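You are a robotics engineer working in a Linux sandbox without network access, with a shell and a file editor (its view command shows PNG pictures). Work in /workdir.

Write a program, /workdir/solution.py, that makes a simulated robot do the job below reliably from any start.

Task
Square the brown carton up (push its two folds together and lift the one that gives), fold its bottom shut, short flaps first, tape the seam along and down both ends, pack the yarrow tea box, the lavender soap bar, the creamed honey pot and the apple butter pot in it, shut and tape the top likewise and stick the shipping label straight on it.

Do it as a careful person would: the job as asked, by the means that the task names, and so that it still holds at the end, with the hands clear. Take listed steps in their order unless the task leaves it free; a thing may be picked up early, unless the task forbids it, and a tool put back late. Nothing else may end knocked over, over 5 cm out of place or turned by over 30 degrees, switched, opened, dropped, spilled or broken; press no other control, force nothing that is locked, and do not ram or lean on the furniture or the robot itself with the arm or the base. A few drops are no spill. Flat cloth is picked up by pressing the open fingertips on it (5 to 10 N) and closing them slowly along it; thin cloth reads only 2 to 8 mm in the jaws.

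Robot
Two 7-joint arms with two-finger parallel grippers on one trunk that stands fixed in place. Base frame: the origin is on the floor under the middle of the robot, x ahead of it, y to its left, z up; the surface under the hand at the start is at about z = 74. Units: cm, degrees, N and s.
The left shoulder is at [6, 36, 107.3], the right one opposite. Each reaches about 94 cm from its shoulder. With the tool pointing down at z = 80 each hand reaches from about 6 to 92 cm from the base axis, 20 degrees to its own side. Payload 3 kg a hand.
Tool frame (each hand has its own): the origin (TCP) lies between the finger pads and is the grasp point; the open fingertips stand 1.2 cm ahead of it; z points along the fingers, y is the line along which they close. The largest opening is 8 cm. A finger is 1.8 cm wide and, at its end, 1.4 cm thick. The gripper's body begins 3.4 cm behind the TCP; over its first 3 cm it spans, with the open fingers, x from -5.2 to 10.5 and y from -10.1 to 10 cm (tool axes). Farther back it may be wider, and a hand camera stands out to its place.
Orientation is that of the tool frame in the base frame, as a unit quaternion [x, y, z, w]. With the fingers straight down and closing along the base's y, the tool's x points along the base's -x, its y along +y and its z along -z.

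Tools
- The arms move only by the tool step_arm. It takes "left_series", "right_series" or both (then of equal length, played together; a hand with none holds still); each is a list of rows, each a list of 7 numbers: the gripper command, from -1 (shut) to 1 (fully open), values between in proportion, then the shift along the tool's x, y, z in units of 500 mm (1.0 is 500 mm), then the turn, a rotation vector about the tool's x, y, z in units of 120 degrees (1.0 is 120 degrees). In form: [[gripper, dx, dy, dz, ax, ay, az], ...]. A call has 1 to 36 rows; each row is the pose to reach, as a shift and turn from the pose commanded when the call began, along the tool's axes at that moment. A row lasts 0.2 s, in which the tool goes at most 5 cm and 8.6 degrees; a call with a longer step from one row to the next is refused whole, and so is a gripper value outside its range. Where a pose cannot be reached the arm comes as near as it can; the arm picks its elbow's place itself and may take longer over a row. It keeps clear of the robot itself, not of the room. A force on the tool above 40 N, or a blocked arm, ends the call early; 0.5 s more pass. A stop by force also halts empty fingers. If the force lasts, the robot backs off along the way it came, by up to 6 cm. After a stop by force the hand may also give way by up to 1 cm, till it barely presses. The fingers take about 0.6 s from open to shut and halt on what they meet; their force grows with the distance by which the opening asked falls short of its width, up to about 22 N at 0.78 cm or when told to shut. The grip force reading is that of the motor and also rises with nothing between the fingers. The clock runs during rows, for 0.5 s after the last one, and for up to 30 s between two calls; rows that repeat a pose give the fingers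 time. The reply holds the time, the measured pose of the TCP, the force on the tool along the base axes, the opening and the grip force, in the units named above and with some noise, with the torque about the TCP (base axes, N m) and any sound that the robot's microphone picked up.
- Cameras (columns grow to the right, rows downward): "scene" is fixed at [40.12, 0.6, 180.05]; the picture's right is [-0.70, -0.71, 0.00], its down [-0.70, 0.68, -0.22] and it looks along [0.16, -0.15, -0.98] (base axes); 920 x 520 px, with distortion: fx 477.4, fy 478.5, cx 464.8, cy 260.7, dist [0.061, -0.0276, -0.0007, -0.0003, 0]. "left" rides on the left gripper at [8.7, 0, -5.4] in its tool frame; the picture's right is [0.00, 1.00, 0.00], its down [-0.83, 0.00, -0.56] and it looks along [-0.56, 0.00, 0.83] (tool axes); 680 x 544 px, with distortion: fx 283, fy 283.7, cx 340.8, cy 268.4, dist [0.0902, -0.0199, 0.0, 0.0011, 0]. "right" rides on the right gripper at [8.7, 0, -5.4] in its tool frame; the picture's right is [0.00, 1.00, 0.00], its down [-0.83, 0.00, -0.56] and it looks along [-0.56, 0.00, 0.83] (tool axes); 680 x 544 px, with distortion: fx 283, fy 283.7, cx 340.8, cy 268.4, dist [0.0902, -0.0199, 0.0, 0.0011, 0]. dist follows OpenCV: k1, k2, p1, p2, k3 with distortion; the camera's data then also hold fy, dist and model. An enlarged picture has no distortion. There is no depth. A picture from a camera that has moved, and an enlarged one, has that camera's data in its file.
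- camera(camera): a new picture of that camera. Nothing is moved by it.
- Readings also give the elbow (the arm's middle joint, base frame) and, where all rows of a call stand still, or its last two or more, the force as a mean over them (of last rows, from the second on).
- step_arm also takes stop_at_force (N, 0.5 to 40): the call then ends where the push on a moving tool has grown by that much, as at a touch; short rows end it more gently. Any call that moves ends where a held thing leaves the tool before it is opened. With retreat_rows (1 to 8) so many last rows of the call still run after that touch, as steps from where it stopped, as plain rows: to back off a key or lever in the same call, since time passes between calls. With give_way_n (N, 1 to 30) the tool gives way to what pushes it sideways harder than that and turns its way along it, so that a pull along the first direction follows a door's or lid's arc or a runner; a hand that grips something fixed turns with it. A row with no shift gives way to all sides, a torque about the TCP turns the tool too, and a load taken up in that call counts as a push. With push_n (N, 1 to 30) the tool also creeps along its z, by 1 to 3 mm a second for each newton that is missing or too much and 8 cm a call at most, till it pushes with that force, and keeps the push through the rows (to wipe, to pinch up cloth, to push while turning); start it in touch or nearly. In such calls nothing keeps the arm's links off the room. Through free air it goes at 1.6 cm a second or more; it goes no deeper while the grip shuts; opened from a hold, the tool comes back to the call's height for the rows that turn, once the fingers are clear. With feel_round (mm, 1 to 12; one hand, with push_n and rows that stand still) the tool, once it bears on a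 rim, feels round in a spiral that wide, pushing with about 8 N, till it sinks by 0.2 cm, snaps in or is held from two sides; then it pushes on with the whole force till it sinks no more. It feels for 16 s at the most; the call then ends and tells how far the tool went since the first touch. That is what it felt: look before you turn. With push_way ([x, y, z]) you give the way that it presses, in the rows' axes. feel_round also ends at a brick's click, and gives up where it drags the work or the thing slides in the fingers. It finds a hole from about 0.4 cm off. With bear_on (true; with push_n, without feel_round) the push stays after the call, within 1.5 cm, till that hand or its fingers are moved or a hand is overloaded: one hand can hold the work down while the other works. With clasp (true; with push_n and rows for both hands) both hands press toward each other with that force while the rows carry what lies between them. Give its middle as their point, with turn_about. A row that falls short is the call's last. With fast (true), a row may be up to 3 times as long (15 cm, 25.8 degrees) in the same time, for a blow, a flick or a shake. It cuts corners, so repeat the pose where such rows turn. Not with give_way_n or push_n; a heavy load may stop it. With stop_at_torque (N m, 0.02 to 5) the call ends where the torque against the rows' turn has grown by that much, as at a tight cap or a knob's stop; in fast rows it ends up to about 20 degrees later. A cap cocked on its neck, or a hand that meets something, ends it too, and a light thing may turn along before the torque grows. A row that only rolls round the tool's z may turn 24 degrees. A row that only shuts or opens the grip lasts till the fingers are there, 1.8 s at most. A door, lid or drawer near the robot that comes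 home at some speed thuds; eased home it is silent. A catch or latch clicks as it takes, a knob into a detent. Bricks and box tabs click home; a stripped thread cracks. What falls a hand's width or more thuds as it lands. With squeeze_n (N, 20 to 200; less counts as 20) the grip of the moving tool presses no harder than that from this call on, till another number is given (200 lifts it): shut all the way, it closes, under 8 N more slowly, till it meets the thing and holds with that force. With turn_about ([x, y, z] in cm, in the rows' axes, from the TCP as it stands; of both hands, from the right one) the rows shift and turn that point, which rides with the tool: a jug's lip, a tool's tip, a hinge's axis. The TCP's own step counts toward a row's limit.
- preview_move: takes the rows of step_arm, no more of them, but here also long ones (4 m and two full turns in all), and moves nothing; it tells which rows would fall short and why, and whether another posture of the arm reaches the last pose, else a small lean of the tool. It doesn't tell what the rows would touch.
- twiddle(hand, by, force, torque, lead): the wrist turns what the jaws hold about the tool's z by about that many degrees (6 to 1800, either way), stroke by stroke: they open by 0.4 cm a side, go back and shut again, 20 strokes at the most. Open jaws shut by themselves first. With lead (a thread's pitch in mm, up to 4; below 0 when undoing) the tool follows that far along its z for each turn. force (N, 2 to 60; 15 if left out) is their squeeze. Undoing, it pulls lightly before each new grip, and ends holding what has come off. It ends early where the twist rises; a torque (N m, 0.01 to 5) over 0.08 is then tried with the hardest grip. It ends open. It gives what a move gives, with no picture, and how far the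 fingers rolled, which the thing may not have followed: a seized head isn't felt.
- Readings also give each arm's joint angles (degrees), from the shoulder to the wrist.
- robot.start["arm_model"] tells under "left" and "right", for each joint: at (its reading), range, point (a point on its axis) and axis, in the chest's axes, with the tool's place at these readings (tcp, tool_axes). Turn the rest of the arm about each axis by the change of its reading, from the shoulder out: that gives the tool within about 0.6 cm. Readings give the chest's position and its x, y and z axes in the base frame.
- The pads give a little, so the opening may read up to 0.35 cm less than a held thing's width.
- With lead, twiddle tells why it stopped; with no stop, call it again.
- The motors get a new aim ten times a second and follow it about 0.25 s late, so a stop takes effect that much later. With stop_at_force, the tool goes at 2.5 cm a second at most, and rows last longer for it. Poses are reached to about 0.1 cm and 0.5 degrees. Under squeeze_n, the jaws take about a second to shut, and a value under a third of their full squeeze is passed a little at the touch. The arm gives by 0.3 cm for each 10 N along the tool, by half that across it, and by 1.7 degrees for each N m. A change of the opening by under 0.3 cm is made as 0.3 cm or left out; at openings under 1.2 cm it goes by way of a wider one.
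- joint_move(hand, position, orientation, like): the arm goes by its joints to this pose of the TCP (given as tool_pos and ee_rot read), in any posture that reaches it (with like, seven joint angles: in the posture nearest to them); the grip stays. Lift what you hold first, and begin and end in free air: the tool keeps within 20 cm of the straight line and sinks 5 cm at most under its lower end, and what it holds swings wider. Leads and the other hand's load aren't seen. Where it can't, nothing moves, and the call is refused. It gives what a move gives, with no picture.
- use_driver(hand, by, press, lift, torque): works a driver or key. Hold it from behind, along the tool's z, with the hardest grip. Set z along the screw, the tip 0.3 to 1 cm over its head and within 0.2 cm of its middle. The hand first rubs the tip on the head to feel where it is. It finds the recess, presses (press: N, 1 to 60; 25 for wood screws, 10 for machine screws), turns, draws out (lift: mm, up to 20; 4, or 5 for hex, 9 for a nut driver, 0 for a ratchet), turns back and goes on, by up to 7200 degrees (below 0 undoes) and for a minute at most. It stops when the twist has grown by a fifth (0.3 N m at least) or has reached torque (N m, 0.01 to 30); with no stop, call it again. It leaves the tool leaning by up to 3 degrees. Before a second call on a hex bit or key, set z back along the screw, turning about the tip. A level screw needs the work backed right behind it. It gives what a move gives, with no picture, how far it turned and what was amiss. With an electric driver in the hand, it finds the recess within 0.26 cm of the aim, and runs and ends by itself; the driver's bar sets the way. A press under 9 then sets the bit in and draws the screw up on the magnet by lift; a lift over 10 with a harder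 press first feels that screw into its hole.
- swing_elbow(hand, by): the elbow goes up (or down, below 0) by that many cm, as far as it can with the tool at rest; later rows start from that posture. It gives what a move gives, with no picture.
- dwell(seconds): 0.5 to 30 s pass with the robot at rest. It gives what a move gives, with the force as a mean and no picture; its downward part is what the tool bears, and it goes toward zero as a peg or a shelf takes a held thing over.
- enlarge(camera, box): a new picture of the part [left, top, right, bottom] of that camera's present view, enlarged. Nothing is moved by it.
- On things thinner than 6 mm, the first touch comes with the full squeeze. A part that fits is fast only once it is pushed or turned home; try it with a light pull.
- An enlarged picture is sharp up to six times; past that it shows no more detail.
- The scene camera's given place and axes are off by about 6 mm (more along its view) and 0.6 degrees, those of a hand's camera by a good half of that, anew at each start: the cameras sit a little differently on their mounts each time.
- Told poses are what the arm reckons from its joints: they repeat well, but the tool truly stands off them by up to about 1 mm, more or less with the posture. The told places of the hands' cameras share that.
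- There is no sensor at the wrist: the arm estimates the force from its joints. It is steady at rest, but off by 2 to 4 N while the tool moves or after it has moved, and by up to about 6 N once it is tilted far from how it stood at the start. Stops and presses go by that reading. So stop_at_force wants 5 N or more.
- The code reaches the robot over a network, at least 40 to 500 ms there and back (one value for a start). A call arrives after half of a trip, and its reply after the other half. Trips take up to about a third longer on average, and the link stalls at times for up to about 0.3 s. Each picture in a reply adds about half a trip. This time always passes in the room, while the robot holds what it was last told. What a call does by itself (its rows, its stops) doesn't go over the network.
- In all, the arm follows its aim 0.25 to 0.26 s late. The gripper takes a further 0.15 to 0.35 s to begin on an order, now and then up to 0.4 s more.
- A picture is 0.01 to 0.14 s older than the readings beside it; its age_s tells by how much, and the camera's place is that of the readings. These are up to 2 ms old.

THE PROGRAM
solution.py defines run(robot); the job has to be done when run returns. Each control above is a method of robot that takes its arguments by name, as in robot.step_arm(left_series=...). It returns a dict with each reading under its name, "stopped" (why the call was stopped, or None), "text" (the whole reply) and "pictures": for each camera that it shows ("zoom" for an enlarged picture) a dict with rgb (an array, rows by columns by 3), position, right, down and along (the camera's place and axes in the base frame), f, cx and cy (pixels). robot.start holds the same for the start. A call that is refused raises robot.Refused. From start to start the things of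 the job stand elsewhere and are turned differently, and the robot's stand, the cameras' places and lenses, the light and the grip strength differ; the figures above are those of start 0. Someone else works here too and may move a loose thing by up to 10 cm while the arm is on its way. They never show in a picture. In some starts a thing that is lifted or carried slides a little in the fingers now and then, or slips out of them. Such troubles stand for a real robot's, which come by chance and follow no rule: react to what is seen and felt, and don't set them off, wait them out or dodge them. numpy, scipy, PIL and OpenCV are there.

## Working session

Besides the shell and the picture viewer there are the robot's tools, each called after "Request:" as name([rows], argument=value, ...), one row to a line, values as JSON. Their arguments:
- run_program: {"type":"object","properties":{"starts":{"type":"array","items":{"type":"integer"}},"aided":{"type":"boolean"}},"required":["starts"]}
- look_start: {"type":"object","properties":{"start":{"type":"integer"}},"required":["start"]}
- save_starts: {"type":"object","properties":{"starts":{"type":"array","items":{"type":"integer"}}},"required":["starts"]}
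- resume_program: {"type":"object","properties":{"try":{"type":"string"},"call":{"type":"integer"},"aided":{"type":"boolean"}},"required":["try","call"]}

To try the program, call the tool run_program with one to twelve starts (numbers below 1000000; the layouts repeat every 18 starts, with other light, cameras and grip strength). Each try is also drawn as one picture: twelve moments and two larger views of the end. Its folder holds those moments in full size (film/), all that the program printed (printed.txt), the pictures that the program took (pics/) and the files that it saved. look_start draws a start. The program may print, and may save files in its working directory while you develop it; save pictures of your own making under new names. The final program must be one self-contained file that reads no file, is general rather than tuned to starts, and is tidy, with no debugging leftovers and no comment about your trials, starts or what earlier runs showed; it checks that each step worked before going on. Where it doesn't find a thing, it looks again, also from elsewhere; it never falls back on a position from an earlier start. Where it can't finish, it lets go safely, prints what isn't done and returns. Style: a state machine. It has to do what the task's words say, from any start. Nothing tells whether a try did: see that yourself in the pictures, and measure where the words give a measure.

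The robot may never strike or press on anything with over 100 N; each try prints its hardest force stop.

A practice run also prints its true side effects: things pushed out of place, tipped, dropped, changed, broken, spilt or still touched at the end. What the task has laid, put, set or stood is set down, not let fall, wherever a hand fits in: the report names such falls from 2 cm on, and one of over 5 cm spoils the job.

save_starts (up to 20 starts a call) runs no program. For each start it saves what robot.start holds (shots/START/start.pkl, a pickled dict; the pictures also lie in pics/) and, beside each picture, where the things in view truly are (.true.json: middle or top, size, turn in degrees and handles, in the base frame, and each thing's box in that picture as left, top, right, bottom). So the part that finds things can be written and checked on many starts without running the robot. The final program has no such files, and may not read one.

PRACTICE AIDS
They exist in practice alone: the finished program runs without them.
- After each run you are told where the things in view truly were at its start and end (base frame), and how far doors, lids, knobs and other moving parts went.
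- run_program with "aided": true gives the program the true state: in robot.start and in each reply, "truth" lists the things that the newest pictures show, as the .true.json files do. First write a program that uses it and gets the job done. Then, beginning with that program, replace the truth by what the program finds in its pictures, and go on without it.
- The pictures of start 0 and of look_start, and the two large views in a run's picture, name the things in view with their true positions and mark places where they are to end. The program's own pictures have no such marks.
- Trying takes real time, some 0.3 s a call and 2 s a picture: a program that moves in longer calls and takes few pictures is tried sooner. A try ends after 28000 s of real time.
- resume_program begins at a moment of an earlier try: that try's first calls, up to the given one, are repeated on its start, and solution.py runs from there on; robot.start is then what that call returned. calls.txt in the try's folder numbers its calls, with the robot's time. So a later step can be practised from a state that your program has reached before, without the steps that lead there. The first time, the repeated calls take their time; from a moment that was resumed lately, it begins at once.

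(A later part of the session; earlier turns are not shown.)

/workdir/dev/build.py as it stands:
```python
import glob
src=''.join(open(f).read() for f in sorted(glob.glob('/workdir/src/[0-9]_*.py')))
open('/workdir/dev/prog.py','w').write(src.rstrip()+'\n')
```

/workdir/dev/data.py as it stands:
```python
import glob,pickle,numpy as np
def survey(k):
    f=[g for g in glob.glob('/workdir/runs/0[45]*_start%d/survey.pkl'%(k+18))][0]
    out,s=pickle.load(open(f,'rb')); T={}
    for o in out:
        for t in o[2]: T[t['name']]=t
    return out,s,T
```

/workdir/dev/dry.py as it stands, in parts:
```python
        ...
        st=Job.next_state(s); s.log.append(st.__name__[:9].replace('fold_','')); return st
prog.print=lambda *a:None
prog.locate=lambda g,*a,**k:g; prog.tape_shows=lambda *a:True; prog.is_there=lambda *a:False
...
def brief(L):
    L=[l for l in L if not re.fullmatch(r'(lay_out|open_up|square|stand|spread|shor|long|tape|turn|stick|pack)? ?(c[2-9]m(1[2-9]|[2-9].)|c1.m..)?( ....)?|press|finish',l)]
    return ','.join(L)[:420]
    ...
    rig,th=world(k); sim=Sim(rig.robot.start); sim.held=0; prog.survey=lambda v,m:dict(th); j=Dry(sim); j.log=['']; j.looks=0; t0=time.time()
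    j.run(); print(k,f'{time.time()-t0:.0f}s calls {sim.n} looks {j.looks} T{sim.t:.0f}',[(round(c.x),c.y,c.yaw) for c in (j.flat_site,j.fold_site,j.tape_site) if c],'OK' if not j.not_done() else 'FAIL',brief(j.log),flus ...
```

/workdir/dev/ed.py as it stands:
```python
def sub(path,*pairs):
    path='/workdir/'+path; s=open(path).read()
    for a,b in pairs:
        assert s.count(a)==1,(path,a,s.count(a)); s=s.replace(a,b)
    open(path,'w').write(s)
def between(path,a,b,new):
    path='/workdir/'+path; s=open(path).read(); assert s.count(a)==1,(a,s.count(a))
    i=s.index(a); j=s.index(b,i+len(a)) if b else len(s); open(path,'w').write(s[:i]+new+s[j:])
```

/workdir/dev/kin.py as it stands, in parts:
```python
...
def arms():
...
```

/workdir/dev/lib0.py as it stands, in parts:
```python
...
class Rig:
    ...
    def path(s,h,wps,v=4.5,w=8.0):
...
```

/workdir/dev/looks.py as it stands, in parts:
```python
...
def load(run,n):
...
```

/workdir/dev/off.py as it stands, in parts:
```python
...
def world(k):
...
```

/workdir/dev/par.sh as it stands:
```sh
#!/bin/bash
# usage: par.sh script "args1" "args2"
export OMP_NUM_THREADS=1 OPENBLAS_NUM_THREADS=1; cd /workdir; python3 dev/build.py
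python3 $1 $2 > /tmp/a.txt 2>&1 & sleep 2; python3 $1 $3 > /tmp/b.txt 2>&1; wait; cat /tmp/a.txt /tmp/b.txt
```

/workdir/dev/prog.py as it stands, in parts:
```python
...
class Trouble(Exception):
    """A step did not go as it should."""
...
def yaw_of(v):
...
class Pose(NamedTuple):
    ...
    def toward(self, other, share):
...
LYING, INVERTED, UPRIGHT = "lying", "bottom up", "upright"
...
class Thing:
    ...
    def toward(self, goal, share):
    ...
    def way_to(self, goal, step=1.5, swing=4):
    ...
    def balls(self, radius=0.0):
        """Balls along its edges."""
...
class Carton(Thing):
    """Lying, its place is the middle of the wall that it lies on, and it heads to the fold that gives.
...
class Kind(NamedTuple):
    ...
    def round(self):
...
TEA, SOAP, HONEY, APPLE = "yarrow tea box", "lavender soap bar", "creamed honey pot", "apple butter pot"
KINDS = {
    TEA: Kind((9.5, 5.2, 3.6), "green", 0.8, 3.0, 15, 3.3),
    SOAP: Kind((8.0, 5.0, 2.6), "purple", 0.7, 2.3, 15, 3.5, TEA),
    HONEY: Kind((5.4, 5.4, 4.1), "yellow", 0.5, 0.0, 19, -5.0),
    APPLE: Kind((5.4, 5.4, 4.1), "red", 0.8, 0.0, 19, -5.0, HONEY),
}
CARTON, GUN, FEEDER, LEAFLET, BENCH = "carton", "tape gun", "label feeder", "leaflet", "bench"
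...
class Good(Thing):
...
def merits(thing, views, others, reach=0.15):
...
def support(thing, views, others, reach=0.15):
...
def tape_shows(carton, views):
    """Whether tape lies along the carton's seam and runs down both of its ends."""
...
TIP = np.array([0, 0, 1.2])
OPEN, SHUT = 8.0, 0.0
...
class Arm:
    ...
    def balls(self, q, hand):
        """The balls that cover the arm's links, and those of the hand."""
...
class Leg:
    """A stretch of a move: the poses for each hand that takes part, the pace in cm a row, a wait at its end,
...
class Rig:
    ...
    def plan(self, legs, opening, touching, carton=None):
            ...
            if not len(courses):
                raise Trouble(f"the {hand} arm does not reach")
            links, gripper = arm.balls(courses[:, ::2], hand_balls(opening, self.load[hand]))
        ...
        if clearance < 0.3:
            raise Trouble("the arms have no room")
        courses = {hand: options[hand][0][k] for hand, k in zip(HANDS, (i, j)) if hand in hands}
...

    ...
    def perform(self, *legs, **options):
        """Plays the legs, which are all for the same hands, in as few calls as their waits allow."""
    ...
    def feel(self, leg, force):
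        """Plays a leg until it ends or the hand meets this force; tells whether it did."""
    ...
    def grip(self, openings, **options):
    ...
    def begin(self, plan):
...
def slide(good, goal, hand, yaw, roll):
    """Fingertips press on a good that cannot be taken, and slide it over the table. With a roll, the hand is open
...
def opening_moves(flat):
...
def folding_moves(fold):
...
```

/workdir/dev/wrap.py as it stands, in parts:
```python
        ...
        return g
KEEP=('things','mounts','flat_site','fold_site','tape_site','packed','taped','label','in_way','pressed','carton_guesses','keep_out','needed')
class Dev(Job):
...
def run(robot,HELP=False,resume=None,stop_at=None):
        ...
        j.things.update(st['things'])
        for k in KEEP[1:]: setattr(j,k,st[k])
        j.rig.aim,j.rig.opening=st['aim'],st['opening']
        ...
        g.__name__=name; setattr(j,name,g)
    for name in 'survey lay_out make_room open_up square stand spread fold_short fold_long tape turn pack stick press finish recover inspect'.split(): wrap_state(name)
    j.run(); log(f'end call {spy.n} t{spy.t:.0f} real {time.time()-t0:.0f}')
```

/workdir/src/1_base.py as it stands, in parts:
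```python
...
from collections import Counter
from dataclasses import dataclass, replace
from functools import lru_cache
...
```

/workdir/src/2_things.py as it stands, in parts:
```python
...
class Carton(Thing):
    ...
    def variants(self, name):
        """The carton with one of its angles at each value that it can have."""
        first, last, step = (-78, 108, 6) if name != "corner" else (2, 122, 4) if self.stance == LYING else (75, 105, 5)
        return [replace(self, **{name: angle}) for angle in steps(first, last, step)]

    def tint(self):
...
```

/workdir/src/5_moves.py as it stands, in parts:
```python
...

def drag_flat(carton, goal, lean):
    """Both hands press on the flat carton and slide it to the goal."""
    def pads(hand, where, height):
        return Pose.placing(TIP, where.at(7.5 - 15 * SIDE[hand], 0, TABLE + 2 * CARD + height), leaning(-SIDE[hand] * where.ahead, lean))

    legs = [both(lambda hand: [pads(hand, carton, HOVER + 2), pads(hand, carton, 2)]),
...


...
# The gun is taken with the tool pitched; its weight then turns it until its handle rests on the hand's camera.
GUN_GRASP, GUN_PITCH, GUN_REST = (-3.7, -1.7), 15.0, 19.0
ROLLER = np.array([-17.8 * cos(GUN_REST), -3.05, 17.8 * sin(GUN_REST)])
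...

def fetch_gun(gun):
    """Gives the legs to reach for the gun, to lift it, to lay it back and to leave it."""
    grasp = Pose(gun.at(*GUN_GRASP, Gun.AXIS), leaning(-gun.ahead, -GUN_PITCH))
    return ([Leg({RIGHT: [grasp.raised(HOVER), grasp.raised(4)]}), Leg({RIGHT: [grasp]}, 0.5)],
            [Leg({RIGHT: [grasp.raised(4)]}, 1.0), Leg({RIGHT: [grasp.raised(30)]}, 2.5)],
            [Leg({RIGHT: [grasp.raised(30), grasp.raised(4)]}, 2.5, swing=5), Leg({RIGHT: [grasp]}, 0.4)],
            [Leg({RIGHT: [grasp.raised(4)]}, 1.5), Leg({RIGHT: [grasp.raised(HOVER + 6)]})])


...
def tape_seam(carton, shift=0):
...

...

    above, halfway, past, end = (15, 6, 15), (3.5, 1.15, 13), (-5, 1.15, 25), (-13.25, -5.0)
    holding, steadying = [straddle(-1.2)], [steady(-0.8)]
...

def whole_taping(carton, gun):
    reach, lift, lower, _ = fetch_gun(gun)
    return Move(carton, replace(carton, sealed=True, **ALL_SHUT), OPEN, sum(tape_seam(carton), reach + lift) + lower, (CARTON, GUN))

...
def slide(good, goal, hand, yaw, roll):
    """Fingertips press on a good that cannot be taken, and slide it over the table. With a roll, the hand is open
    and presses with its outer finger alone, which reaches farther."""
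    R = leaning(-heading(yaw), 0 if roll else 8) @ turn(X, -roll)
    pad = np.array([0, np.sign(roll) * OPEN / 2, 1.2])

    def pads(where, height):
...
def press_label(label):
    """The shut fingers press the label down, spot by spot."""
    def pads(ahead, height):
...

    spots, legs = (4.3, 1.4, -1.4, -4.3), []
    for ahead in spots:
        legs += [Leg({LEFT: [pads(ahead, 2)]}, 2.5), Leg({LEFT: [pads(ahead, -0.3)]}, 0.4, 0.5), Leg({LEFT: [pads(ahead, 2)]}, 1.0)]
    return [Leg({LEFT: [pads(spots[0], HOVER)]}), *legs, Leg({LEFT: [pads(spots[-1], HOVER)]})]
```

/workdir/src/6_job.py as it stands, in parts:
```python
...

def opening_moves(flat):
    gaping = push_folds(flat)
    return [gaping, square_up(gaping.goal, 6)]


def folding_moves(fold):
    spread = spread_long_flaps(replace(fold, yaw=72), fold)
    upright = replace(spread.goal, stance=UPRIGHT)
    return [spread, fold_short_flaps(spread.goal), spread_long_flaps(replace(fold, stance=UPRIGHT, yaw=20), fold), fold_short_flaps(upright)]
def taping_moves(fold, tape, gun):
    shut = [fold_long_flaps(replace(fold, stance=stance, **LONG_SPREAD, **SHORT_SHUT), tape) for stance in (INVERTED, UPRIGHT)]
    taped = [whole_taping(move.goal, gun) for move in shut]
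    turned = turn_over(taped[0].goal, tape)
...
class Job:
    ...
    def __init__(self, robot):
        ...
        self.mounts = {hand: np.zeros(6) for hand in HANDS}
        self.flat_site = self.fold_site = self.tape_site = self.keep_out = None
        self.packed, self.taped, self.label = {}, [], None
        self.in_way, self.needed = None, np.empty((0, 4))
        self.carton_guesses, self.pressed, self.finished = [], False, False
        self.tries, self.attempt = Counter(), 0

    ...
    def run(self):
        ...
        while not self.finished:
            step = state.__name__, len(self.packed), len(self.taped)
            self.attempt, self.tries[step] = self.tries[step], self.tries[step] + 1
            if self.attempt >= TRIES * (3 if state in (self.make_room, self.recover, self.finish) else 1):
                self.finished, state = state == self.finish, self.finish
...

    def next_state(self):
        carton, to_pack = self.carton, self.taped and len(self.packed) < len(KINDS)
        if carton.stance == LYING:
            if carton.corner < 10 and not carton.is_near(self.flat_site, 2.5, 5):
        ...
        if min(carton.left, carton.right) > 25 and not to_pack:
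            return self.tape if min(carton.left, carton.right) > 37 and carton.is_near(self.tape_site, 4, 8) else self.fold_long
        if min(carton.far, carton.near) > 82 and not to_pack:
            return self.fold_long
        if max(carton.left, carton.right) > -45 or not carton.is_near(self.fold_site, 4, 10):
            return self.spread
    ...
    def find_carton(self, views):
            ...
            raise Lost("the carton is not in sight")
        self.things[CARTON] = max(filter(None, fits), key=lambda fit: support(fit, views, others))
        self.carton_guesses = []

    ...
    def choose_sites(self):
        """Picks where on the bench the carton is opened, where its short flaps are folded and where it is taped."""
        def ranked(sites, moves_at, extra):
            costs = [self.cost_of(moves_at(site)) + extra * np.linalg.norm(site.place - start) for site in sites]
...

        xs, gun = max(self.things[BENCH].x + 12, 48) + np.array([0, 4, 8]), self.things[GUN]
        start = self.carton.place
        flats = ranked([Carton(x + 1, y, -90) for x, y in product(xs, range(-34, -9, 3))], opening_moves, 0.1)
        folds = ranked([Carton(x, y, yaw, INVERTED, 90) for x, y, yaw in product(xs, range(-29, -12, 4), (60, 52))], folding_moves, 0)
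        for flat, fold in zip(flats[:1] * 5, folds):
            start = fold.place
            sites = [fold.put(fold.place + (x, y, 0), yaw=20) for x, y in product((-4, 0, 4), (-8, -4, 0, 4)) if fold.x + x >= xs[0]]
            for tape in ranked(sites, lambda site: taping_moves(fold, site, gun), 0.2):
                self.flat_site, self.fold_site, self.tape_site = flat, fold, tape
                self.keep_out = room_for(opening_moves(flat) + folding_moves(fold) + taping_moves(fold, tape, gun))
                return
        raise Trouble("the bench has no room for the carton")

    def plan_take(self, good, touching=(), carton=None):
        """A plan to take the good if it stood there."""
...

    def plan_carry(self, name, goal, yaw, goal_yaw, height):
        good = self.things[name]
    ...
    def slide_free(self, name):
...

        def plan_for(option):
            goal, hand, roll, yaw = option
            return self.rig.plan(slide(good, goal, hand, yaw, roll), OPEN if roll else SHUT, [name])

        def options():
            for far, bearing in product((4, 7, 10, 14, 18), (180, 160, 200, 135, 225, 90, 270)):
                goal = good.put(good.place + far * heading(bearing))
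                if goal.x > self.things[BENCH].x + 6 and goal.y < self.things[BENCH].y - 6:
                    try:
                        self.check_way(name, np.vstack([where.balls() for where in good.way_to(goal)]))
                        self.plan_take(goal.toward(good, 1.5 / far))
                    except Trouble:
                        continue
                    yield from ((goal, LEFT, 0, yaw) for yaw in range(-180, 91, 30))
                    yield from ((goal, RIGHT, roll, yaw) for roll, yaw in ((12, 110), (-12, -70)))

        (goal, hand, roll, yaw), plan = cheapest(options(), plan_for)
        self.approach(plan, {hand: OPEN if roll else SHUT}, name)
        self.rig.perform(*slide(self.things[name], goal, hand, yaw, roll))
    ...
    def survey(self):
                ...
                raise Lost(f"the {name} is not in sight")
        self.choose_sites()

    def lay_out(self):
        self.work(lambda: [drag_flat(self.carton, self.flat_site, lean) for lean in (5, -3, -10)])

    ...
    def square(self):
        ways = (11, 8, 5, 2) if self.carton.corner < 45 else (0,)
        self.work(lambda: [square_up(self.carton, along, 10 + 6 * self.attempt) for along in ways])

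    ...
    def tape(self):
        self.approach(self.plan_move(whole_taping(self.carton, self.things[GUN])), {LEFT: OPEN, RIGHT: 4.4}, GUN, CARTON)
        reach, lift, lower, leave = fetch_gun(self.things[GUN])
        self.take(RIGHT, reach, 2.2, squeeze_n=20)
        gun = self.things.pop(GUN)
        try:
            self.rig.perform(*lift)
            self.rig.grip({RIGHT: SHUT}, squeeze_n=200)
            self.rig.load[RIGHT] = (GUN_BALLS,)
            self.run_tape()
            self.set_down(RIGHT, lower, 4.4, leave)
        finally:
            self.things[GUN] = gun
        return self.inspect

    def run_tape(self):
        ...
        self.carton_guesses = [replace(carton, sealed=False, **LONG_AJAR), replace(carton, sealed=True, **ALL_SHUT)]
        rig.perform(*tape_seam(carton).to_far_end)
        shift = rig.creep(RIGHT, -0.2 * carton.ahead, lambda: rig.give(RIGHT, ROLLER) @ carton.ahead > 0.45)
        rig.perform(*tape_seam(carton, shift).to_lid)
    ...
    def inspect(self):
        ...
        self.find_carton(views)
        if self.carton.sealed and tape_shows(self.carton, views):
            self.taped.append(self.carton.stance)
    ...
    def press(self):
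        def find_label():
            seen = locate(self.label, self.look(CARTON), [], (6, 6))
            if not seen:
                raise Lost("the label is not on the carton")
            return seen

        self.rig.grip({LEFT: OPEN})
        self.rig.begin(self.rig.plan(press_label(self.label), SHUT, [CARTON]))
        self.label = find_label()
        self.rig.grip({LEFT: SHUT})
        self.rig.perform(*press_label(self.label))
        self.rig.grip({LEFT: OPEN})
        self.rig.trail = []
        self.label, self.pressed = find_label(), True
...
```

```bash
cd /workdir; cat dev/plot.py dev/off.py; python3 - <<'EOF'
import sys; sys.path.insert(0,'dev')
from off import *
for k in range(18):
    rig,th=world(k)
    f=lambda t:f'({t.x:.0f},{t.y:.0f},{t.yaw:.0f})'
    print(k,'bench',f(th[BENCH]),'cart',f(th[CARTON]),'gun',f(th[GUN]),'leaf',f(th[LEAFLET]),'feed',f(th[FEEDER]),*(f(th[n]) for n in KINDS))
EOF
```

```text
from off import *
def plot(th,extra=(),title=''):
    S=4; im=np.full((340,500,3),255,np.uint8); px=lambda P:np.c_[(42-P[:,1])*S,(108-P[:,0])*S].astype(np.int32)
    b=th[BENCH]; cv2.polylines(im,[px(np.array([[b.x,b.y],[b.x,b.y-140],[b.x+55,b.y-140],[b.x+55,b.y]]))],True,(0,0,200))
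    for h in(36,-36): cv2.circle(im,tuple(px(np.array([[6,h]]))[0].tolist()),85*S,(200,200,200))
    col={TEA:(0,160,0),SOAP:(200,0,160),HONEY:(0,200,230),APPLE:(0,0,255),CARTON:(60,110,170)}
    for n,t in list(th.items())+[('x',e) for e in extra]:
        if n==BENCH: continue
        for bl in t.blocks(): cv2.polylines(im,[cv2.convexHull(px(bl.edges()[0]))],True,col.get(n,(255,120,0) if n=='x' else (80,80,80)),1)
    cv2.putText(im,title+f' x0={b.x:.0f} yl={b.y:.0f}',(5,335),0,.6,(0,0,0),1); return im
if __name__=='__main__':
    ims=[plot(world(k)[1],title=str(k)) for k in map(int,sys.argv[1:])]
    while len(ims)%3: ims.append(ims[0]*0)
    cv2.imwrite('m0.jpg',np.vstack([np.hstack(ims[i:i+3]) for i in range(0,len(ims),3)]))
import sys,time; sys.path.insert(0,'/workdir/dev')
import build
from prog import *
from data import survey as load_survey
class Fake:
    Refused=RuntimeError
    def __init__(s,start): s.start=start
def world(k):
    import pickle
    out,s,T=load_survey(k); th=pickle.load(open(f'/workdir/dev/worlds/world{k}.pkl','rb'))[0]; g=T['red tape gun']
    th[BENCH]=Bench(g['centre'][0]-23.6,g['centre'][1]+99,0)
    return Rig(Fake(s),th),th
def tryplan(rig,legs,**kw):
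    try: p=rig.plan(legs,**kw)
    except Trouble as e: return None,str(e).replace('the ','')
    m=min(rig.arms[h].margin(c).min() for h,c in p.courses.items())
    return p,f'c{p.clearance:.0f} m{m:.0f}'
def deg(q): return np.degrees(q).round().astype(int).tolist()
0 bench (37,29,0) cart (57,-22,-96) gun (60,-70,10) leaf (82,-29,-8) feed (77,5,33) (64,-1,56) (62,12,108) (53,21,0) (45,-4,0)
1 bench (37,39,0) cart (51,-19,-82) gun (60,-60,10) leaf (81,-26,-3) feed (75,19,31) (70,-7,-44) (58,16,-48) (47,6,-0) (44,19,0)
2 bench (37,29,0) cart (56,-20,-87) gun (61,-69,11) leaf (86,-32,4) feed (74,12,-2) (55,6,-26) (75,-8,-45) (45,19,0) (55,25,0)
3 bench (37,34,0) cart (56,-19,-70) gun (60,-64,10) leaf (85,-20,3) feed (70,5,26) (56,-0,16) (64,24,-40) (46,2,-0) (49,23,0)
4 bench (37,39,0) cart (52,-10,-91) gun (60,-59,10) leaf (73,-23,-15) feed (72,26,-22) (57,13,-37) (57,30,18) (68,10,-0) (43,14,0)
5 bench (52,34,0) cart (71,-13,-92) gun (75,-65,10) leaf (103,-24,8) feed (89,9,-8) (65,7,42) (78,8,-22) (59,16,0) (67,19,-0)
6 bench (47,29,0) cart (58,-18,-88) gun (70,-70,10) leaf (87,-23,-4) feed (81,8,-6) (66,0,-20) (66,21,51) (61,10,0) (51,17,0)
7 bench (42,39,0) cart (62,-14,-79) gun (65,-59,10) leaf (89,-24,2) feed (82,20,-8) (61,5,-19) (54,20,29) (50,10,0) (73,7,0)
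8 bench (37,29,0) cart (57,-24,-90) gun (60,-69,10) leaf (81,-30,-0) feed (73,8,-0) (57,-6,-47) (57,5,-22) (40,3,0) (58,21,0)
9 bench (42,34,0) cart (65,-23,-110) gun (65,-65,10) leaf (92,-22,4) feed (78,6,-2) (56,25,-16) (51,3,53) (62,10,-0) (68,19,0)
10 bench (37,44,0) cart (52,-9,-76) gun (60,-55,10) leaf (80,-17,9) feed (77,21,-2) (67,28,-8) (58,18,15) (45,12,-0) (47,28,0)
11 bench (42,44,0) cart (59,-10,-85) gun (66,-55,11) leaf (83,-16,7) feed (85,17,16) (62,33,-2) (71,12,-56) (52,15,-0) (50,31,0)
12 bench (37,29,0) cart (56,-21,-90) gun (61,-69,11) leaf (82,-30,0) feed (73,8,0) (61,-0,-70) (62,12,-14) (52,20,-0) (45,0,-0)
13 bench (37,39,0) cart (59,-11,-103) gun (61,-59,11) leaf (81,-20,0) feed (73,18,0) (61,12,-75) (61,26,85) (47,29,-0) (47,10,0)
14 bench (42,29,0) cart (67,-25,-112) gun (66,-70,10) leaf (92,-25,-2) feed (76,12,7) (66,-2,39) (79,-4,75) (56,11,-0) (53,1,-0)
15 bench (52,29,0) cart (65,-18,-88) gun (76,-70,10) leaf (94,-32,-12) feed (84,13,14) (79,-0,59) (89,-5,95) (69,6,0) (64,22,-0)
16 bench (42,39,0) cart (55,-16,-78) gun (65,-60,10) leaf (80,-15,-6) feed (83,17,29) (64,16,-78) (54,30,-70) (52,15,0) (48,5,-0)
17 bench (32,34,0) cart (56,-20,-72) gun (56,-64,11) leaf (80,-22,-7) feed (73,13,-31) (55,3,-34) (53,15,-31) (38,7,-0) (52,24,-0)
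```

```bash
cd /workdir/dev; cat > t1.py <<'EOF'
from off import *
def why(j,moves):
    goods={n:j.things.pop(n) for n in KINDS}; out=[]
    for m in moves:
        try: p=j.plan_move(m); out.append(f'{p.cost:.0f}')
        except Trouble as e: out.append(str(e).replace('the ','').replace(' is in way','').replace(' arm does not reach','~').replace('arms have no room','ROOM').replace('label ',''))
    j.things.update(goods); return ','.join(out)
for k in map(int,sys.argv[1:]):
    rig,th=world(k); j=Job(rig.robot); j.things.update(th); b=th[BENCH]
    print(k,'bench',round(b.x))
    for x in (b.x+8,b.x+12):
        print(' flat',round(x+1),*(f'{y}:'+why(j,opening_moves(Carton(x+1,y,-90))) for y in range(-34,-9,6)))
        for yaw in (60,52):
            print(' fold',round(x),yaw,*(f'{y}:'+why(j,folding_moves(Carton(x,y,yaw,INVERTED,90))) for y in range(-29,-12,4)))
        for y in range(-29,-12,4):
            f=Carton(x,y,56,INVERTED,90); print(' tape',round(x),y,why(j,taping_moves(f,replace(f,yaw=20),th[GUN])))
EOF
cd ..; dev/par.sh dev/t1.py "5" "15"
```

```text
5 bench 52
 flat 61 -34:tape gun,tape gun -28:2,tape gun -22:2,2 -16:2,2 -10:2,2
 fold 60 60 -29:10,left~,4,left~ -25:5,left~,4,9 -21:4,9,3,3 -17:4,3,3,3 -13:4,3,3,3
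 fold 60 52 -29:10,left~,4,left~ -25:5,left~,3,left~ -21:4,left~,3,11 -17:4,left~,3,3 -13:4,4,3,3
 tape 60 -29 14,14,left~,left~,6,4
 tape 60 -25 14,14,left~,9,6,3
 tape 60 -21 14,14,11,10,6,3
 tape 60 -17 14,14,10,11,6,3
 tape 60 -13 14,14,12,11,6,3
 flat 65 -34:tape gun,tape gun -28:2,tape gun -22:2,2 -16:2,2 -10:2,2
 fold 64 60 -29:left~,left~,4,left~ -25:16,left~,4,left~ -21:15,left~,4,left~ -17:right~,left~,4,4 -13:right~,8,4,3
 fold 64 52 -29:left~,left~,4,left~ -25:8,left~,4,left~ -21:6,left~,3,left~ -17:6,left~,3,left~ -13:8,left~,3,9
 tape 64 -29 15,14,right~,right~,6,4
 tape 64 -25 15,14,right~,24,6,4
 tape 64 -21 15,14,right~,12,6,4
 tape 64 -17 15,14,right~,11,6,3
 tape 64 -13 17,14,19,9,6,3
15 bench 52
 flat 61 -34:2,tape gun -28:2,2 -22:2,2 -16:2,2 -10:2,2
 fold 60 60 -29:10,left~,4,left~ -25:5,left~,4,9 -21:4,10,3,3 -17:4,3,3,3 -13:4,3,3,3
 fold 60 52 -29:11,left~,4,left~ -25:5,left~,3,left~ -21:4,left~,3,12 -17:4,left~,3,3 -13:4,5,3,3
 tape 60 -29 14,14,right~,left~,6,4
 tape 60 -25 14,14,left~,10,6,3
 tape 60 -21 14,14,11,9,6,3
 tape 60 -17 14,14,11,10,6,3
 tape 60 -13 14,14,12,12,6,3
 flat 65 -34:tape gun,tape gun -28:2,tape gun -22:2,2 -16:2,2 -10:2,2
 fold 64 60 -29:left~,left~,4,left~ -25:16,left~,4,left~ -21:15,left~,4,left~ -17:right~,left~,4,4 -13:right~,8,4,3
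 fold 64 52 -29:left~,left~,4,left~ -25:8,left~,4,left~ -21:6,left~,3,left~ -17:6,left~,3,left~ -13:7,left~,3,9
 tape 64 -29 15,14,right~,right~,6,4
 tape 64 -25 15,14,right~,31,6,4
 tape 64 -21 15,14,right~,13,6,4
 tape 64 -17 15,14,right~,11,6,3
 tape 64 -13 17,14,right~,11,6,3
```

```bash
cd /workdir/dev; python3 - <<'EOF'
from ed import *
sub('src/2_things.py' if False else 'src/2_things.py',
('''        first, last, step = (-78, 108, 6) if name != "corner" else (2, 122, 4) if self.stance == LYING else (75, 105, 5)
        return [replace(self, **{name: angle}) for angle in steps(first, last, step)]
''','''        spans = {"corner": (2, 122, 4) if self.stance == LYING else (75, 105, 5), "right": (-78, 60, 6), "left": (-78, 60, 6)}
        return [replace(self, **{name: angle}) for angle in steps(*spans.get(name, (-78, 108, 6)))]

    def lines_up_with(self, site):
        """Whether it stands as near the site as pushes on its long flaps can bring it."""
        return abs((self.place - site.place) @ self.aside) < 3 and abs(self.yaw - site.yaw) < 8
'''))
sub('src/5_moves.py',
('(-13.25, -5.0)','(-13.25, -4.25)'),
('''def drag_flat(carton, goal, lean):
    """Both hands press on the flat carton and slide it to the goal."""
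    def pads(hand, where, height):
        return Pose.placing(TIP, where.at(7.5 - 15 * SIDE[hand], 0, TABLE + 2 * CARD + height), leaning(-SIDE[hand] * where.ahead, lean))
''','''def drag_flat(carton, goal, lean, nearer):
    """Both hands press on the flat carton, so much nearer to their arms than is usual, and slide it to the goal."""
    def pads(hand, where, height):
        spot = where.at(7.5 - (15 + nearer / 2) * SIDE[hand], -nearer, TABLE + 2 * CARD + height)
        return Pose.placing(TIP, spot, leaning(-SIDE[hand] * where.ahead, lean))
'''),
('''def fetch_gun(gun):
    """Gives the legs to reach for the gun, to lift it, to lay it back and to leave it."""
    grasp = Pose(gun.at(*GUN_GRASP, Gun.AXIS), leaning(-gun.ahead, -GUN_PITCH))
    return ([Leg({RIGHT: [grasp.raised(HOVER), grasp.raised(4)]}), Leg({RIGHT: [grasp]}, 0.5)],
            [Leg({RIGHT: [grasp.raised(4)]}, 1.0), Leg({RIGHT: [grasp.raised(30)]}, 2.5)],
            [Leg({RIGHT: [grasp.raised(30), grasp.raised(4)]}, 2.5, swing=5), Leg({RIGHT: [grasp]}, 0.4)],
            [Leg({RIGHT: [grasp.raised(4)]}, 1.5), Leg({RIGHT: [grasp.raised(HOVER + 6)]})])
''','''def fetch_gun(gun, home, height=30):
    """Gives the legs to reach for the gun, to lift it, to lay it in its home and to leave it."""
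    take, put = (Pose(where.at(*GUN_GRASP, Gun.AXIS), leaning(-where.ahead, -GUN_PITCH)) for where in (gun, home))
    return ([Leg({RIGHT: [take.raised(HOVER), take.raised(4)]}), Leg({RIGHT: [take]}, 0.5)],
            [Leg({RIGHT: [take.raised(4)]}, 1.0), Leg({RIGHT: [take.raised(height)]}, 2.5)],
            [Leg({RIGHT: [put.raised(height), put.raised(4)]}, 2.5, swing=5), Leg({RIGHT: [put]}, 0.4)],
            [Leg({RIGHT: [put.raised(4)]}, 1.5), Leg({RIGHT: [put.raised(HOVER + 6)]})])
'''),
('''def whole_taping(carton, gun):
    reach, lift, lower, _ = fetch_gun(gun)''','''def whole_taping(carton, gun, home):
    reach, lift, lower, _ = fetch_gun(gun, home)'''),
('''    spots, legs = (4.3, 1.4, -1.4, -4.3), []
    for ahead in spots:
        legs += [Leg({LEFT: [pads(ahead, 2)]}, 2.5), Leg({LEFT: [pads(ahead, -0.3)]}, 0.4, 0.5), Leg({LEFT: [pads(ahead, 2)]}, 1.0)]
    return [Leg({LEFT: [pads(spots[0], HOVER)]}), *legs, Leg({LEFT: [pads(spots[-1], HOVER)]})]
''','''    spots = (4.3, 1.4, -1.4, -4.3)
    return ([Leg({LEFT: [pads(spots[0], HOVER), pads(spots[0], 2)]})],
            [(Leg({LEFT: [pads(ahead, 2), pads(ahead, 0.8)]}, 1.0), Leg({LEFT: [pads(ahead, -0.8)]}, 0.2),
              Leg({LEFT: [pads(ahead, 2)]}, 1.0)) for ahead in spots],
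            [Leg({LEFT: [pads(spots[-1], HOVER)]})])
'''),
('''    """The shut fingers press the label down, spot by spot."""''','''    """The shut fingers press the label down. Gives the legs to come, those to near, press and leave each spot, and those to go."""'''))
sub('src/6_job.py',
('''def opening_moves(flat):
    gaping = push_folds(flat)
    return [gaping, square_up(gaping.goal, 6)]
''','''def opening_moves(flat):
    gaping = push_folds(flat)
    return [gaping, square_up(gaping.goal, 6)]


def standing_moves(flat, fold):
    return [stand_up(opening_moves(flat)[-1].goal, replace(fold, yaw=72))]
'''),
('whole_taping(move.goal, gun) for','whole_taping(move.goal, gun, gun) for'),
('''        self.flat_site = self.fold_site = self.tape_site = self.keep_out = None
''','''        self.flat_site = self.fold_site = self.tape_site = self.gun_home = self.keep_out = None
'''),
('''        self.carton_guesses, self.pressed, self.finished = [], False, False
''','''        self.carton_guesses, self.new_tape, self.pressed, self.finished = [], False, False, False
'''),
('''            step = state.__name__, len(self.packed), len(self.taped)
            self.attempt, self.tries[step] = self.tries[step], self.tries[step] + 1
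''','''            self.attempt = self.tries[self.step(state)]
            self.tries[self.step(state)] += 1
'''),
('''    def next_state(self):
        carton, to_pack = self.carton, self.taped and len(self.packed) < len(KINDS)
''','''    def step(self, state):
        return state.__name__, len(self.packed), len(self.taped)

    def next_state(self):
        carton, to_pack = self.carton, self.taped and len(self.packed) < len(KINDS)
        if self.new_tape:
            return self.inspect
        if not self.things[GUN].is_near(self.gun_home, 3, 15, 360) and self.tries[self.step(self.put_gun_back)] < TRIES - 1:
            return self.put_gun_back
'''),
('> 37 and carton.is_near(self.tape_site, 4, 8) else','> 37 and carton.lines_up_with(self.tape_site) else'),
('not carton.is_near(self.fold_site, 4, 10):','not carton.lines_up_with(self.fold_site):'),
('key=lambda fit: support(fit, views, others))\n        self.carton_guesses','key=lambda fit: merits(fit, views, others).mean())\n        self.carton_guesses'),
('''        xs, gun = max(self.things[BENCH].x + 12, 48) + np.array([0, 4, 8]), self.things[GUN]
''','''        edge, gun = self.things[BENCH].x, self.gun_home
        xs = np.clip(60, edge + 10, max(edge + 12, 48)) + np.array([0, 4, 8])
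'''),
('range(-29, -12, 4), (60, 52)','range(-29, -8, 4), (60, 52)'),
('''            sites = [fold.put(fold.place + (x, y, 0), yaw=20) for x, y in product((-4, 0, 4), (-8, -4, 0, 4)) if fold.x + x >= xs[0]]
            for tape in ranked(sites, lambda site: taping_moves(fold, site, gun), 0.2):
                self.flat_site, self.fold_site, self.tape_site = flat, fold, tape
                self.keep_out = room_for(opening_moves(flat) + folding_moves(fold) + taping_moves(fold, tape, gun))
''','''            sites = [fold.put(fold.place + aside * heading((fold.yaw + 20) / 2 + 90), yaw=20) for aside in (0, -4, 4, -8)]
            for tape in ranked([site for site in sites if site.x >= xs[0]], lambda site: taping_moves(fold, site, gun), 0.2):
                self.flat_site, self.fold_site, self.tape_site = flat, fold, tape
                self.keep_out = room_for(opening_moves(flat) + standing_moves(flat, fold) + folding_moves(fold) + taping_moves(fold, tape, gun))
'''),
('''        self.choose_sites()

''','''        self.gun_home = self.things[GUN]
        self.choose_sites()

'''),
('[drag_flat(self.carton, self.flat_site, lean) for lean in (5, -3, -10)]','[drag_flat(self.carton, self.flat_site, lean, nearer) for nearer, lean in product((0, 4), (5, -3, -10))]'),
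('''        self.approach(self.plan_move(whole_taping(self.carton, self.things[GUN])), {LEFT: OPEN, RIGHT: 4.4}, GUN, CARTON)
        reach, lift, lower, leave = fetch_gun(self.things[GUN])
        self.take(RIGHT, reach, 2.2, squeeze_n=20)
        gun = self.things.pop(GUN)
        try:
            self.rig.perform(*lift)
            self.rig.grip({RIGHT: SHUT}, squeeze_n=200)
            self.rig.load[RIGHT] = (GUN_BALLS,)
            self.run_tape()
            self.set_down(RIGHT, lower, 4.4, leave)
        finally:
            self.things[GUN] = gun
        return self.inspect
''','''        plan = self.plan_move(whole_taping(self.carton, self.things[GUN], self.gun_home))
        self.approach(plan, {LEFT: OPEN, RIGHT: GUN_JAWS}, GUN, CARTON)
        with self.holding_gun(30):
            self.run_tape()

    def put_gun_back(self):
        plan = self.rig.plan(sum(fetch_gun(self.things[GUN], self.gun_home, 7), []), GUN_JAWS, [GUN])
        self.approach(plan, {RIGHT: GUN_JAWS}, GUN)
        with self.holding_gun(7):
            pass
'''),
('''    def plan_carry(self''','''    @contextmanager
    def holding_gun(self, height):
        """Takes the gun and lifts it so high; afterwards lays it in its home and finds it there."""
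        reach, lift, lower, leave = fetch_gun(self.things[GUN], self.gun_home, height)
        self.take(RIGHT, reach, 2.2, squeeze_n=20)
        gun = self.things.pop(GUN)
        try:
            self.rig.perform(*lift)
            self.rig.grip({RIGHT: SHUT}, squeeze_n=200)
            self.rig.load[RIGHT] = (GUN_BALLS,)
            yield
            self.set_down(RIGHT, lower, GUN_JAWS, leave)
            gun = self.gun_home
        finally:
            self.things[GUN] = gun
        self.look(GUN)

    def plan_carry(self'''),
('''        rig.perform(*tape_seam(carton).to_far_end)
''','''        self.new_tape = True
        rig.perform(*tape_seam(carton).to_far_end)
'''),
('''        if self.carton.sealed and tape_shows(self.carton, views):''','''        self.new_tape = False
        if self.carton.sealed and tape_shows(self.carton, views):'''),
('''        self.rig.begin(self.rig.plan(press_label(self.label), SHUT, [CARTON]))
        self.label = find_label()
        self.rig.grip({LEFT: SHUT})
        self.rig.perform(*press_label(self.label))
        self.rig.grip({LEFT: OPEN})
''','''        come, dabs, go = press_label(self.label)
        self.rig.begin(self.rig.plan([*come, *sum(dabs, ()), *go], SHUT, [CARTON]))
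        self.label = find_label()
        come, dabs, go = press_label(self.label)
        self.rig.grip({LEFT: SHUT})
        self.rig.perform(*come)
        for near, down, up in dabs:
            self.rig.perform(near)
            self.rig.feel(down, 8)
            self.rig.perform(up)
        self.rig.perform(*go)
        self.rig.grip({LEFT: OPEN})
'''),
('''            if not seen:
                raise Lost(f"the {name} is not in sight")
            self.things[name] = seen

    def finish''','''            if seen:
                self.things[name] = seen
            elif name != GUN:
                raise Lost(f"the {name} is not in sight")

    def finish'''))
sub('src/5_moves.py',('GUN_GRASP, GUN_PITCH, GUN_REST = (-3.7, -1.7), 15.0, 19.0','GUN_GRASP, GUN_PITCH, GUN_REST, GUN_JAWS = (-3.7, -1.7), 15.0, 19.0, 4.4'))
sub('src/1_base.py',('from dataclasses import','from contextlib import contextmanager\nfrom dataclasses import'))
sub('dev/wrap.py',("'keep_out','needed')","'keep_out','needed','gun_home','new_tape')"),("finish recover inspect'","finish recover inspect put_gun_back'"))
sub('dev/exp.py',("setattr(j,k,st[k])","setattr(j,k,st.get(k,st['things'].get(GUN) if k=='gun_home' else False))"))
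sub('dev/dry.py',("prog.print=","Rig.creep=lambda s,h,step,b:2*step\nprog.print="))
EOF
cd ..; time dev/par.sh dev/dry.py "0 1 2 3 4 5 6 7 8" "9 10 11 12 13 14 15 16 17"
```

```text
0 57s calls 251 looks 50 T803 [(54, -22, -90), (57, -21, 60), (59, np.float64(-24.06417777247591), 20)] OK make_room c15m37 yarr,make_room c17m42 appl,tape c4m11,inspect,inspect
1 54s calls 238 looks 47 T772 [(58, -16, -90), (57, -21, 60), (57, np.float64(-21.0), 20)] OK lay_out !yarrow tea box is in way,make_room c10m24 yarr,inspect,pack c1m27 yarr,inspect
2 62s calls 81 looks 2 T218 [(58, -22, -90), (57, -21, 60), (57, np.float64(-21.0), 20)] FAIL make_room SLIDE lave !label feeder is in way,recover,make_room SLIDE lave !label feeder is in way,recover,make_room SLIDE lave !label feeder is in way,recover,make_room SLIDE lave !label feeder is in way,recover,make_room SLIDE lave !label feeder is in way,recover,make_room SLIDE lave !label feeder is in way,recover,make_room SLIDE lave !label feeder is in way,recover,make_room SLIDE lave !label feeder is in way,reco
3 51s calls 241 looks 47 T779 [(58, -19, -90), (57, -21, 60), (59, np.float64(-24.06417777247591), 20)] OK make_room c13m45 yarr,tape c3m11,inspect,inspect
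4 41s calls 230 looks 42 T758 [(50, -10, -90), (53, -17, 60), (55, np.float64(-20.06417777247591), 20)] OK tape c4m11,inspect,tape c4m10,inspect,stick c11m7
5 32s calls 227 looks 44 T747 [(71, -16, -90), (62, -17, 60), (62, np.float64(-17.0), 20)] OK inspect,inspect
6 34s calls 63 looks 12 T182 [(60, -25, -90), (59, -17, 60), (61, np.float64(-20.06417777247591), 20)] FAIL make_room c16m26 yarr,stand !creamed honey pot is in way,make_room c17m57 crea,stand !arms have no room,recover,stand !arms have no room,recover,stand !arms have no room,recover
7 45s calls 244 looks 47 T788 [(63, -16, -90), (54, -21, 60), (56, np.float64(-24.06417777247591), 20)] OK make_room c17m55 yarr,inspect,inspect
8 53s calls 246 looks 45 T792 [(58, -25, -90), (49, -29, 60), (49, np.float64(-29.0), 20)] OK make_room c17m32 yarr,inspect,inspect
9 45s calls 232 looks 44 T764 [(63, -22, -90), (54, -21, 60), (56, np.float64(-24.06417777247591), 20)] OK inspect,inspect
10 48s calls 227 looks 44 T749 [(54, -10, -90), (57, -21, 60), (57, np.float64(-21.0), 20)] OK inspect,inspect
11 40s calls 232 looks 44 T763 [(59, -10, -90), (54, -21, 60), (56, np.float64(-24.06417777247591), 20)] OK make_room SLIDE lave c14m50,inspect,inspect
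12 54s calls 252 looks 50 T805 [(54, -22, -90), (57, -21, 60), (59, np.float64(-24.06417777247591), 20)] OK make_room SLIDE yarr c15m54,make_room c16m26 yarr,make_room c17m53 appl,tape c4m11,inspect,pack c4m11 lave,inspect
13 55s calls 247 looks 51 T795 [(58, -16, -90), (57, -21, 60), (57, np.float64(-21.0), 20)] OK make_room SLIDE yarr c15m52,make_room c14m53 yarr,make_room SLIDE lave c15m46,inspect,inspect
14 78s calls 89 looks 5 T233 [(59, -25, -90), (54, -21, 60), (56, np.float64(-24.06417777247591), 20)] FAIL make_room c13m45 yarr,make_room SLIDE lave !label feeder is in way,recover,make_room SLIDE lave !label feeder is in way,recover,make_room SLIDE lave !label feeder is in way,recover,make_room SLIDE lave !label feeder is in way,recover,make_room SLIDE lave !label feeder is in way,recover,make_room SLIDE lave !label feeder is in way,recover,make_room SLIDE lave !label feeder is in way,recover,make_room SLIDE lave !label
15 41s calls 85 looks 5 T218 [(63, -19, -90), (62, -13, 60), (62, np.float64(-13.0), 20)] FAIL make_room SLIDE yarr c14m11,make_room c13m15 yarr,make_room SLIDE lave !there is no place for move,recover,make_room SLIDE lave !there is no place for move,recover,make_room SLIDE lave !there is no place for move,recover,make_room SLIDE lave !there is no place for move,recover,make_room SLIDE lave !there is no place for move,recover,make_room SLIDE lave !there is no place for move,recover,make_room SLIDE lave !there 
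16 40s calls 231 looks 44 T762 [(59, -16, -90), (54, -21, 60), (56, np.float64(-24.06417777247591), 20)] OK inspect,inspect
17 53s calls 241 looks 47 T782 [(49, -22, -90), (56, -21, 60), (59, np.float64(-24.06417777247591), 20)] OK make_room c14m20 yarr,inspect,inspect
real	7m37.836s
user	14m32.711s
sys	0m7.105s
```

```bash
cd /workdir/dev; sed -i 's/\[(round(c.x),c.y,c.yaw) for c in/[(round(c.x),round(c.y),c.yaw) for c in/; s/|press|finish/|press|finish|inspect/; s/\[:420\]/[:260]/' dry.py; python3 plot.py 2 14 15 6
```

```text
(no output)
```

View /workdir/dev/m0.jpg

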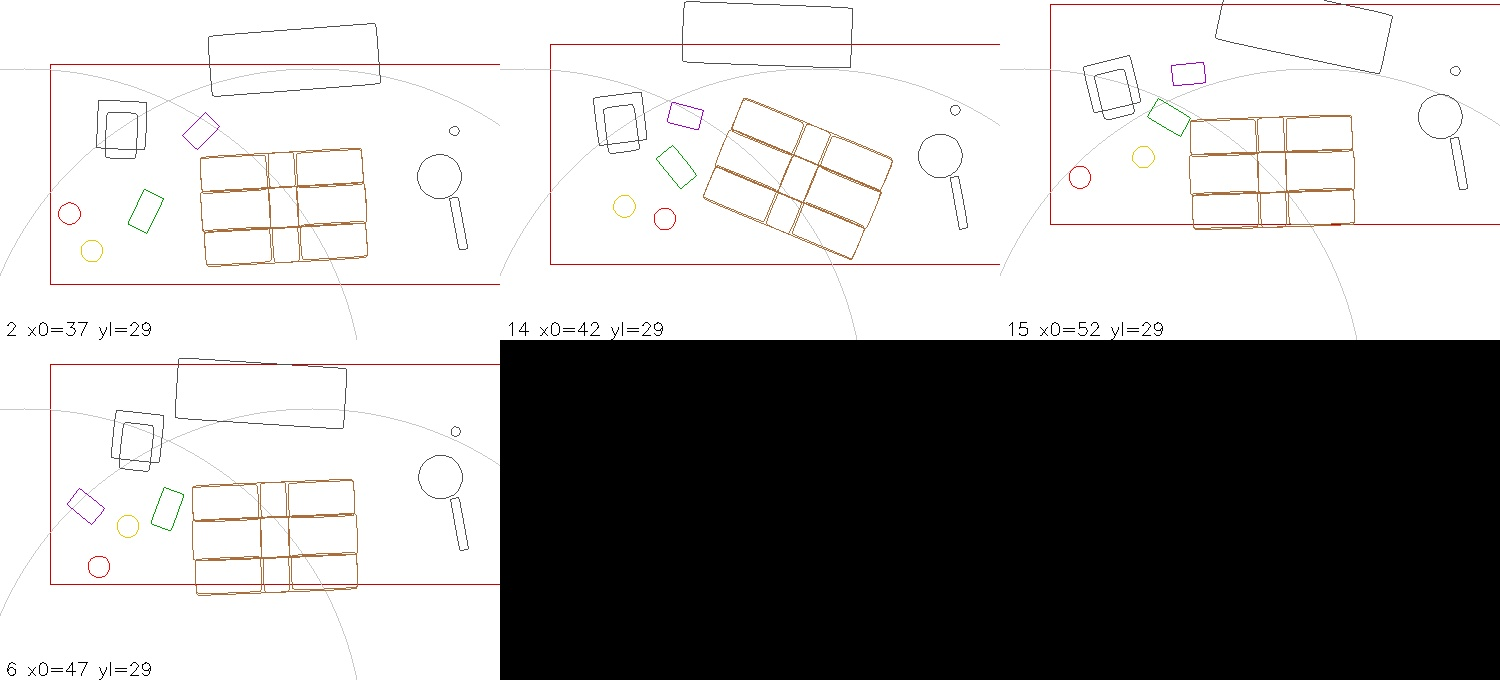

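```bash
cd /workdir/dev; python3 - <<'EOF'
from ed import *
between('src/6_job.py','def opening_moves(flat):','def folding_moves','''def squaring_moves(gaping, along, fold):
    squared = square_up(gaping, along)
    return [squared, stand_up(squared.goal, replace(fold, yaw=72))]


def opening_moves(flat, fold):
    gaping = push_folds(flat)
    return [gaping, *squaring_moves(gaping.goal, 8, fold)]


''')
between('src/6_job.py','        def ranked(sites, moves_at, extra):','    def plan_take','''        def ranked(sites, moves_at, start=None):
            costs = [self.cost_of(moves_at(site)) + 0.15 * np.linalg.norm(site.place - (start or site).place) for site in sites]
            return [sites[i] for i in np.argsort(costs) if costs[i] < np.inf]

        edge, gun = self.things[BENCH].x, self.gun_home
        xs = np.clip(60, edge + 10, max(edge + 12, 48)) + np.array([0, 4, 8])
        flats = [Carton(x + 1, y, -90) for x, y in product(xs, range(-34, -9, 3))]
        folds = [Carton(x, y, yaw, INVERTED, 90) for x, y, yaw in product(xs, range(-29, -8, 4), (60, 52))]
        for fold in ranked(folds, folding_moves)[:8]:
            tapes = [fold.put(fold.place + aside * heading((fold.yaw + 20) / 2 + 90), yaw=20) for aside in (0, -4, 4, -8)]
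            for tape in ranked([site for site in tapes if site.x >= xs[0]], lambda site: taping_moves(fold, site, gun), fold)[:1]:
                for flat in ranked(flats, lambda site: opening_moves(site, fold), self.carton):
                    self.flat_site, self.fold_site, self.tape_site = flat, fold, tape
                    self.keep_out = room_for(opening_moves(flat, fold) + folding_moves(fold) + taping_moves(fold, tape, gun))
                    return
        raise Trouble("the bench has no room for the carton")

''')
between('src/6_job.py','''        def plan_for(option):
            goal, hand, roll, yaw = option''','''        self.approach(plan, {hand: OPEN if roll else SHUT}, name)''','''        def plan_for(option):
            goal, (hand, roll, yaw) = option
            self.check_way(name, np.vstack([where.balls() for where in good.way_to(goal)]))
            self.plan_take(goal.toward(good, 1.5 / np.linalg.norm(goal.place - good.place)))
            return plan_slide(goal, hand, roll, yaw)

        def plan_slide(goal, hand, roll, yaw):
            return self.rig.plan(slide(good, goal, hand, yaw, roll), OPEN if roll else SHUT, [name])

        bench = self.things[BENCH]
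        holds = [(hand, 0, yaw - 90 * SIDE[hand]) for hand, yaw in product(HANDS, range(-120, 181, 30))]
        hold, _ = cheapest(holds + [(RIGHT, 12, 110), (RIGHT, -12, -70)], lambda hold: plan_slide(good, *hold), 30)
        goals = [good.put(good.place + far * heading(180 + side * off))
                 for far, off, side in product(range(4, 29, 3), range(5, 100, 10), (-1, 1))]
        (goal, (hand, roll, yaw)), plan = cheapest(((goal, hold) for goal in goals if goal.x > bench.x + 6 and goal.y < bench.y - 6), plan_for)
''')
sub('src/6_job.py',('''        ways = (11, 8, 5, 2) if self.carton.corner < 45 else (0,)
''','''        ways = [8, 11, 5, 2] if self.carton.corner < 45 else [0]
        ways.sort(key=lambda along: self.cost_of(squaring_moves(self.carton, along, self.fold_site)) // 4)
'''))
EOF
cd ..; time dev/par.sh dev/dry.py "2 14" "15 6"
```

```text
2 61s calls 250 looks 49 T800 [(58, -22, -90), (57, -21, 60), (57, -21, 20)] OK make_room SLIDE lave c15m38,make_room c8m21 lave
14 54s calls 260 looks 52 T822 [(63, -25, -90), (54, -21, 60), (56, -24, 20)] OK make_room c13m45 yarr,make_room SLIDE lave c14m20,make_room c17m47 appl,pack c1m5 lave
15 38s calls 88 looks 7 T227 [(67, -19, -90), (62, -13, 60), (62, -13, 20)] FAIL make_room SLIDE yarr c15m14,make_room c13m17 yarr,make_room SLIDE lave !right arm does not reach,recover,make_room SLIDE lave !right arm does not reach,recover,make_room SLIDE lave !right arm does not reach,recover,make_room SLIDE lave !right arm does not reac
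6 41s calls 238 looks 47 T770 [(60, -16, -90), (59, -17, 60), (61, -20, 20)] OK lay_out !yarrow tea box is in way,make_room c16m26 yarr
real	1m55.891s
user	3m9.288s
sys	0m5.395s
```

```bash
cd /workdir/dev; python3 - <<'EOF'
from ed import *
sub('src/6_job.py',('key=lambda along: self.cost_of(squaring_moves(self.carton, along, self.fold_site)) // 4)','key=lambda along: np.floor(self.cost_of(squaring_moves(self.carton, along, self.fold_site)) / 4))'),
('''        hold, _ = cheapest(holds + [(RIGHT, 12, 110), (RIGHT, -12, -70)], lambda hold: plan_slide(good, *hold), 30)
''','''        holds += [(hand, 14 * side, yaw_of(good.place - self.rig.arms[hand].points[0]) + 90 * side) for hand, side in product(HANDS, (1, -1))]
        hold, _ = cheapest(holds, lambda hold: plan_slide(good, *hold), len(holds))
'''))
sub('src/5_moves.py',('''    pad = np.array([0, np.sign(roll) * OPEN / 2, 1.2])
''','''    pad = TIP + np.sign(roll) * (OPEN / 2 + 2) * Y
'''),('and presses with its outer finger alone, which reaches farther.','and presses with its outer finger alone and short of the middle, which reaches farther.'))
EOF
python3 - <<'EOF'
import sys; sys.path.insert(0,'/workdir/dev')
from off import *
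g=Good(89,-5,95,SOAP)
for roll,yaw in((14,110),(-14,-70)):
    p=slide(g,g,RIGHT,yaw,roll)[1].poses[RIGHT][0]; s=np.sign(roll)
    print(p.R[:,2].round(2),[(p.p+p.R@[0,s*y,1.2]-[89,-5,g.top]).round(2) for y in(4,5.4)])
EOF
```

```text
[-0.23 -0.08 -0.97] [array([ 1.82,  0.66, -0.78]), array([ 0.55,  0.2 , -0.45])]
[-0.23 -0.08 -0.97] [array([ 1.82,  0.66, -0.78]), array([ 0.55,  0.2 , -0.45])]
```

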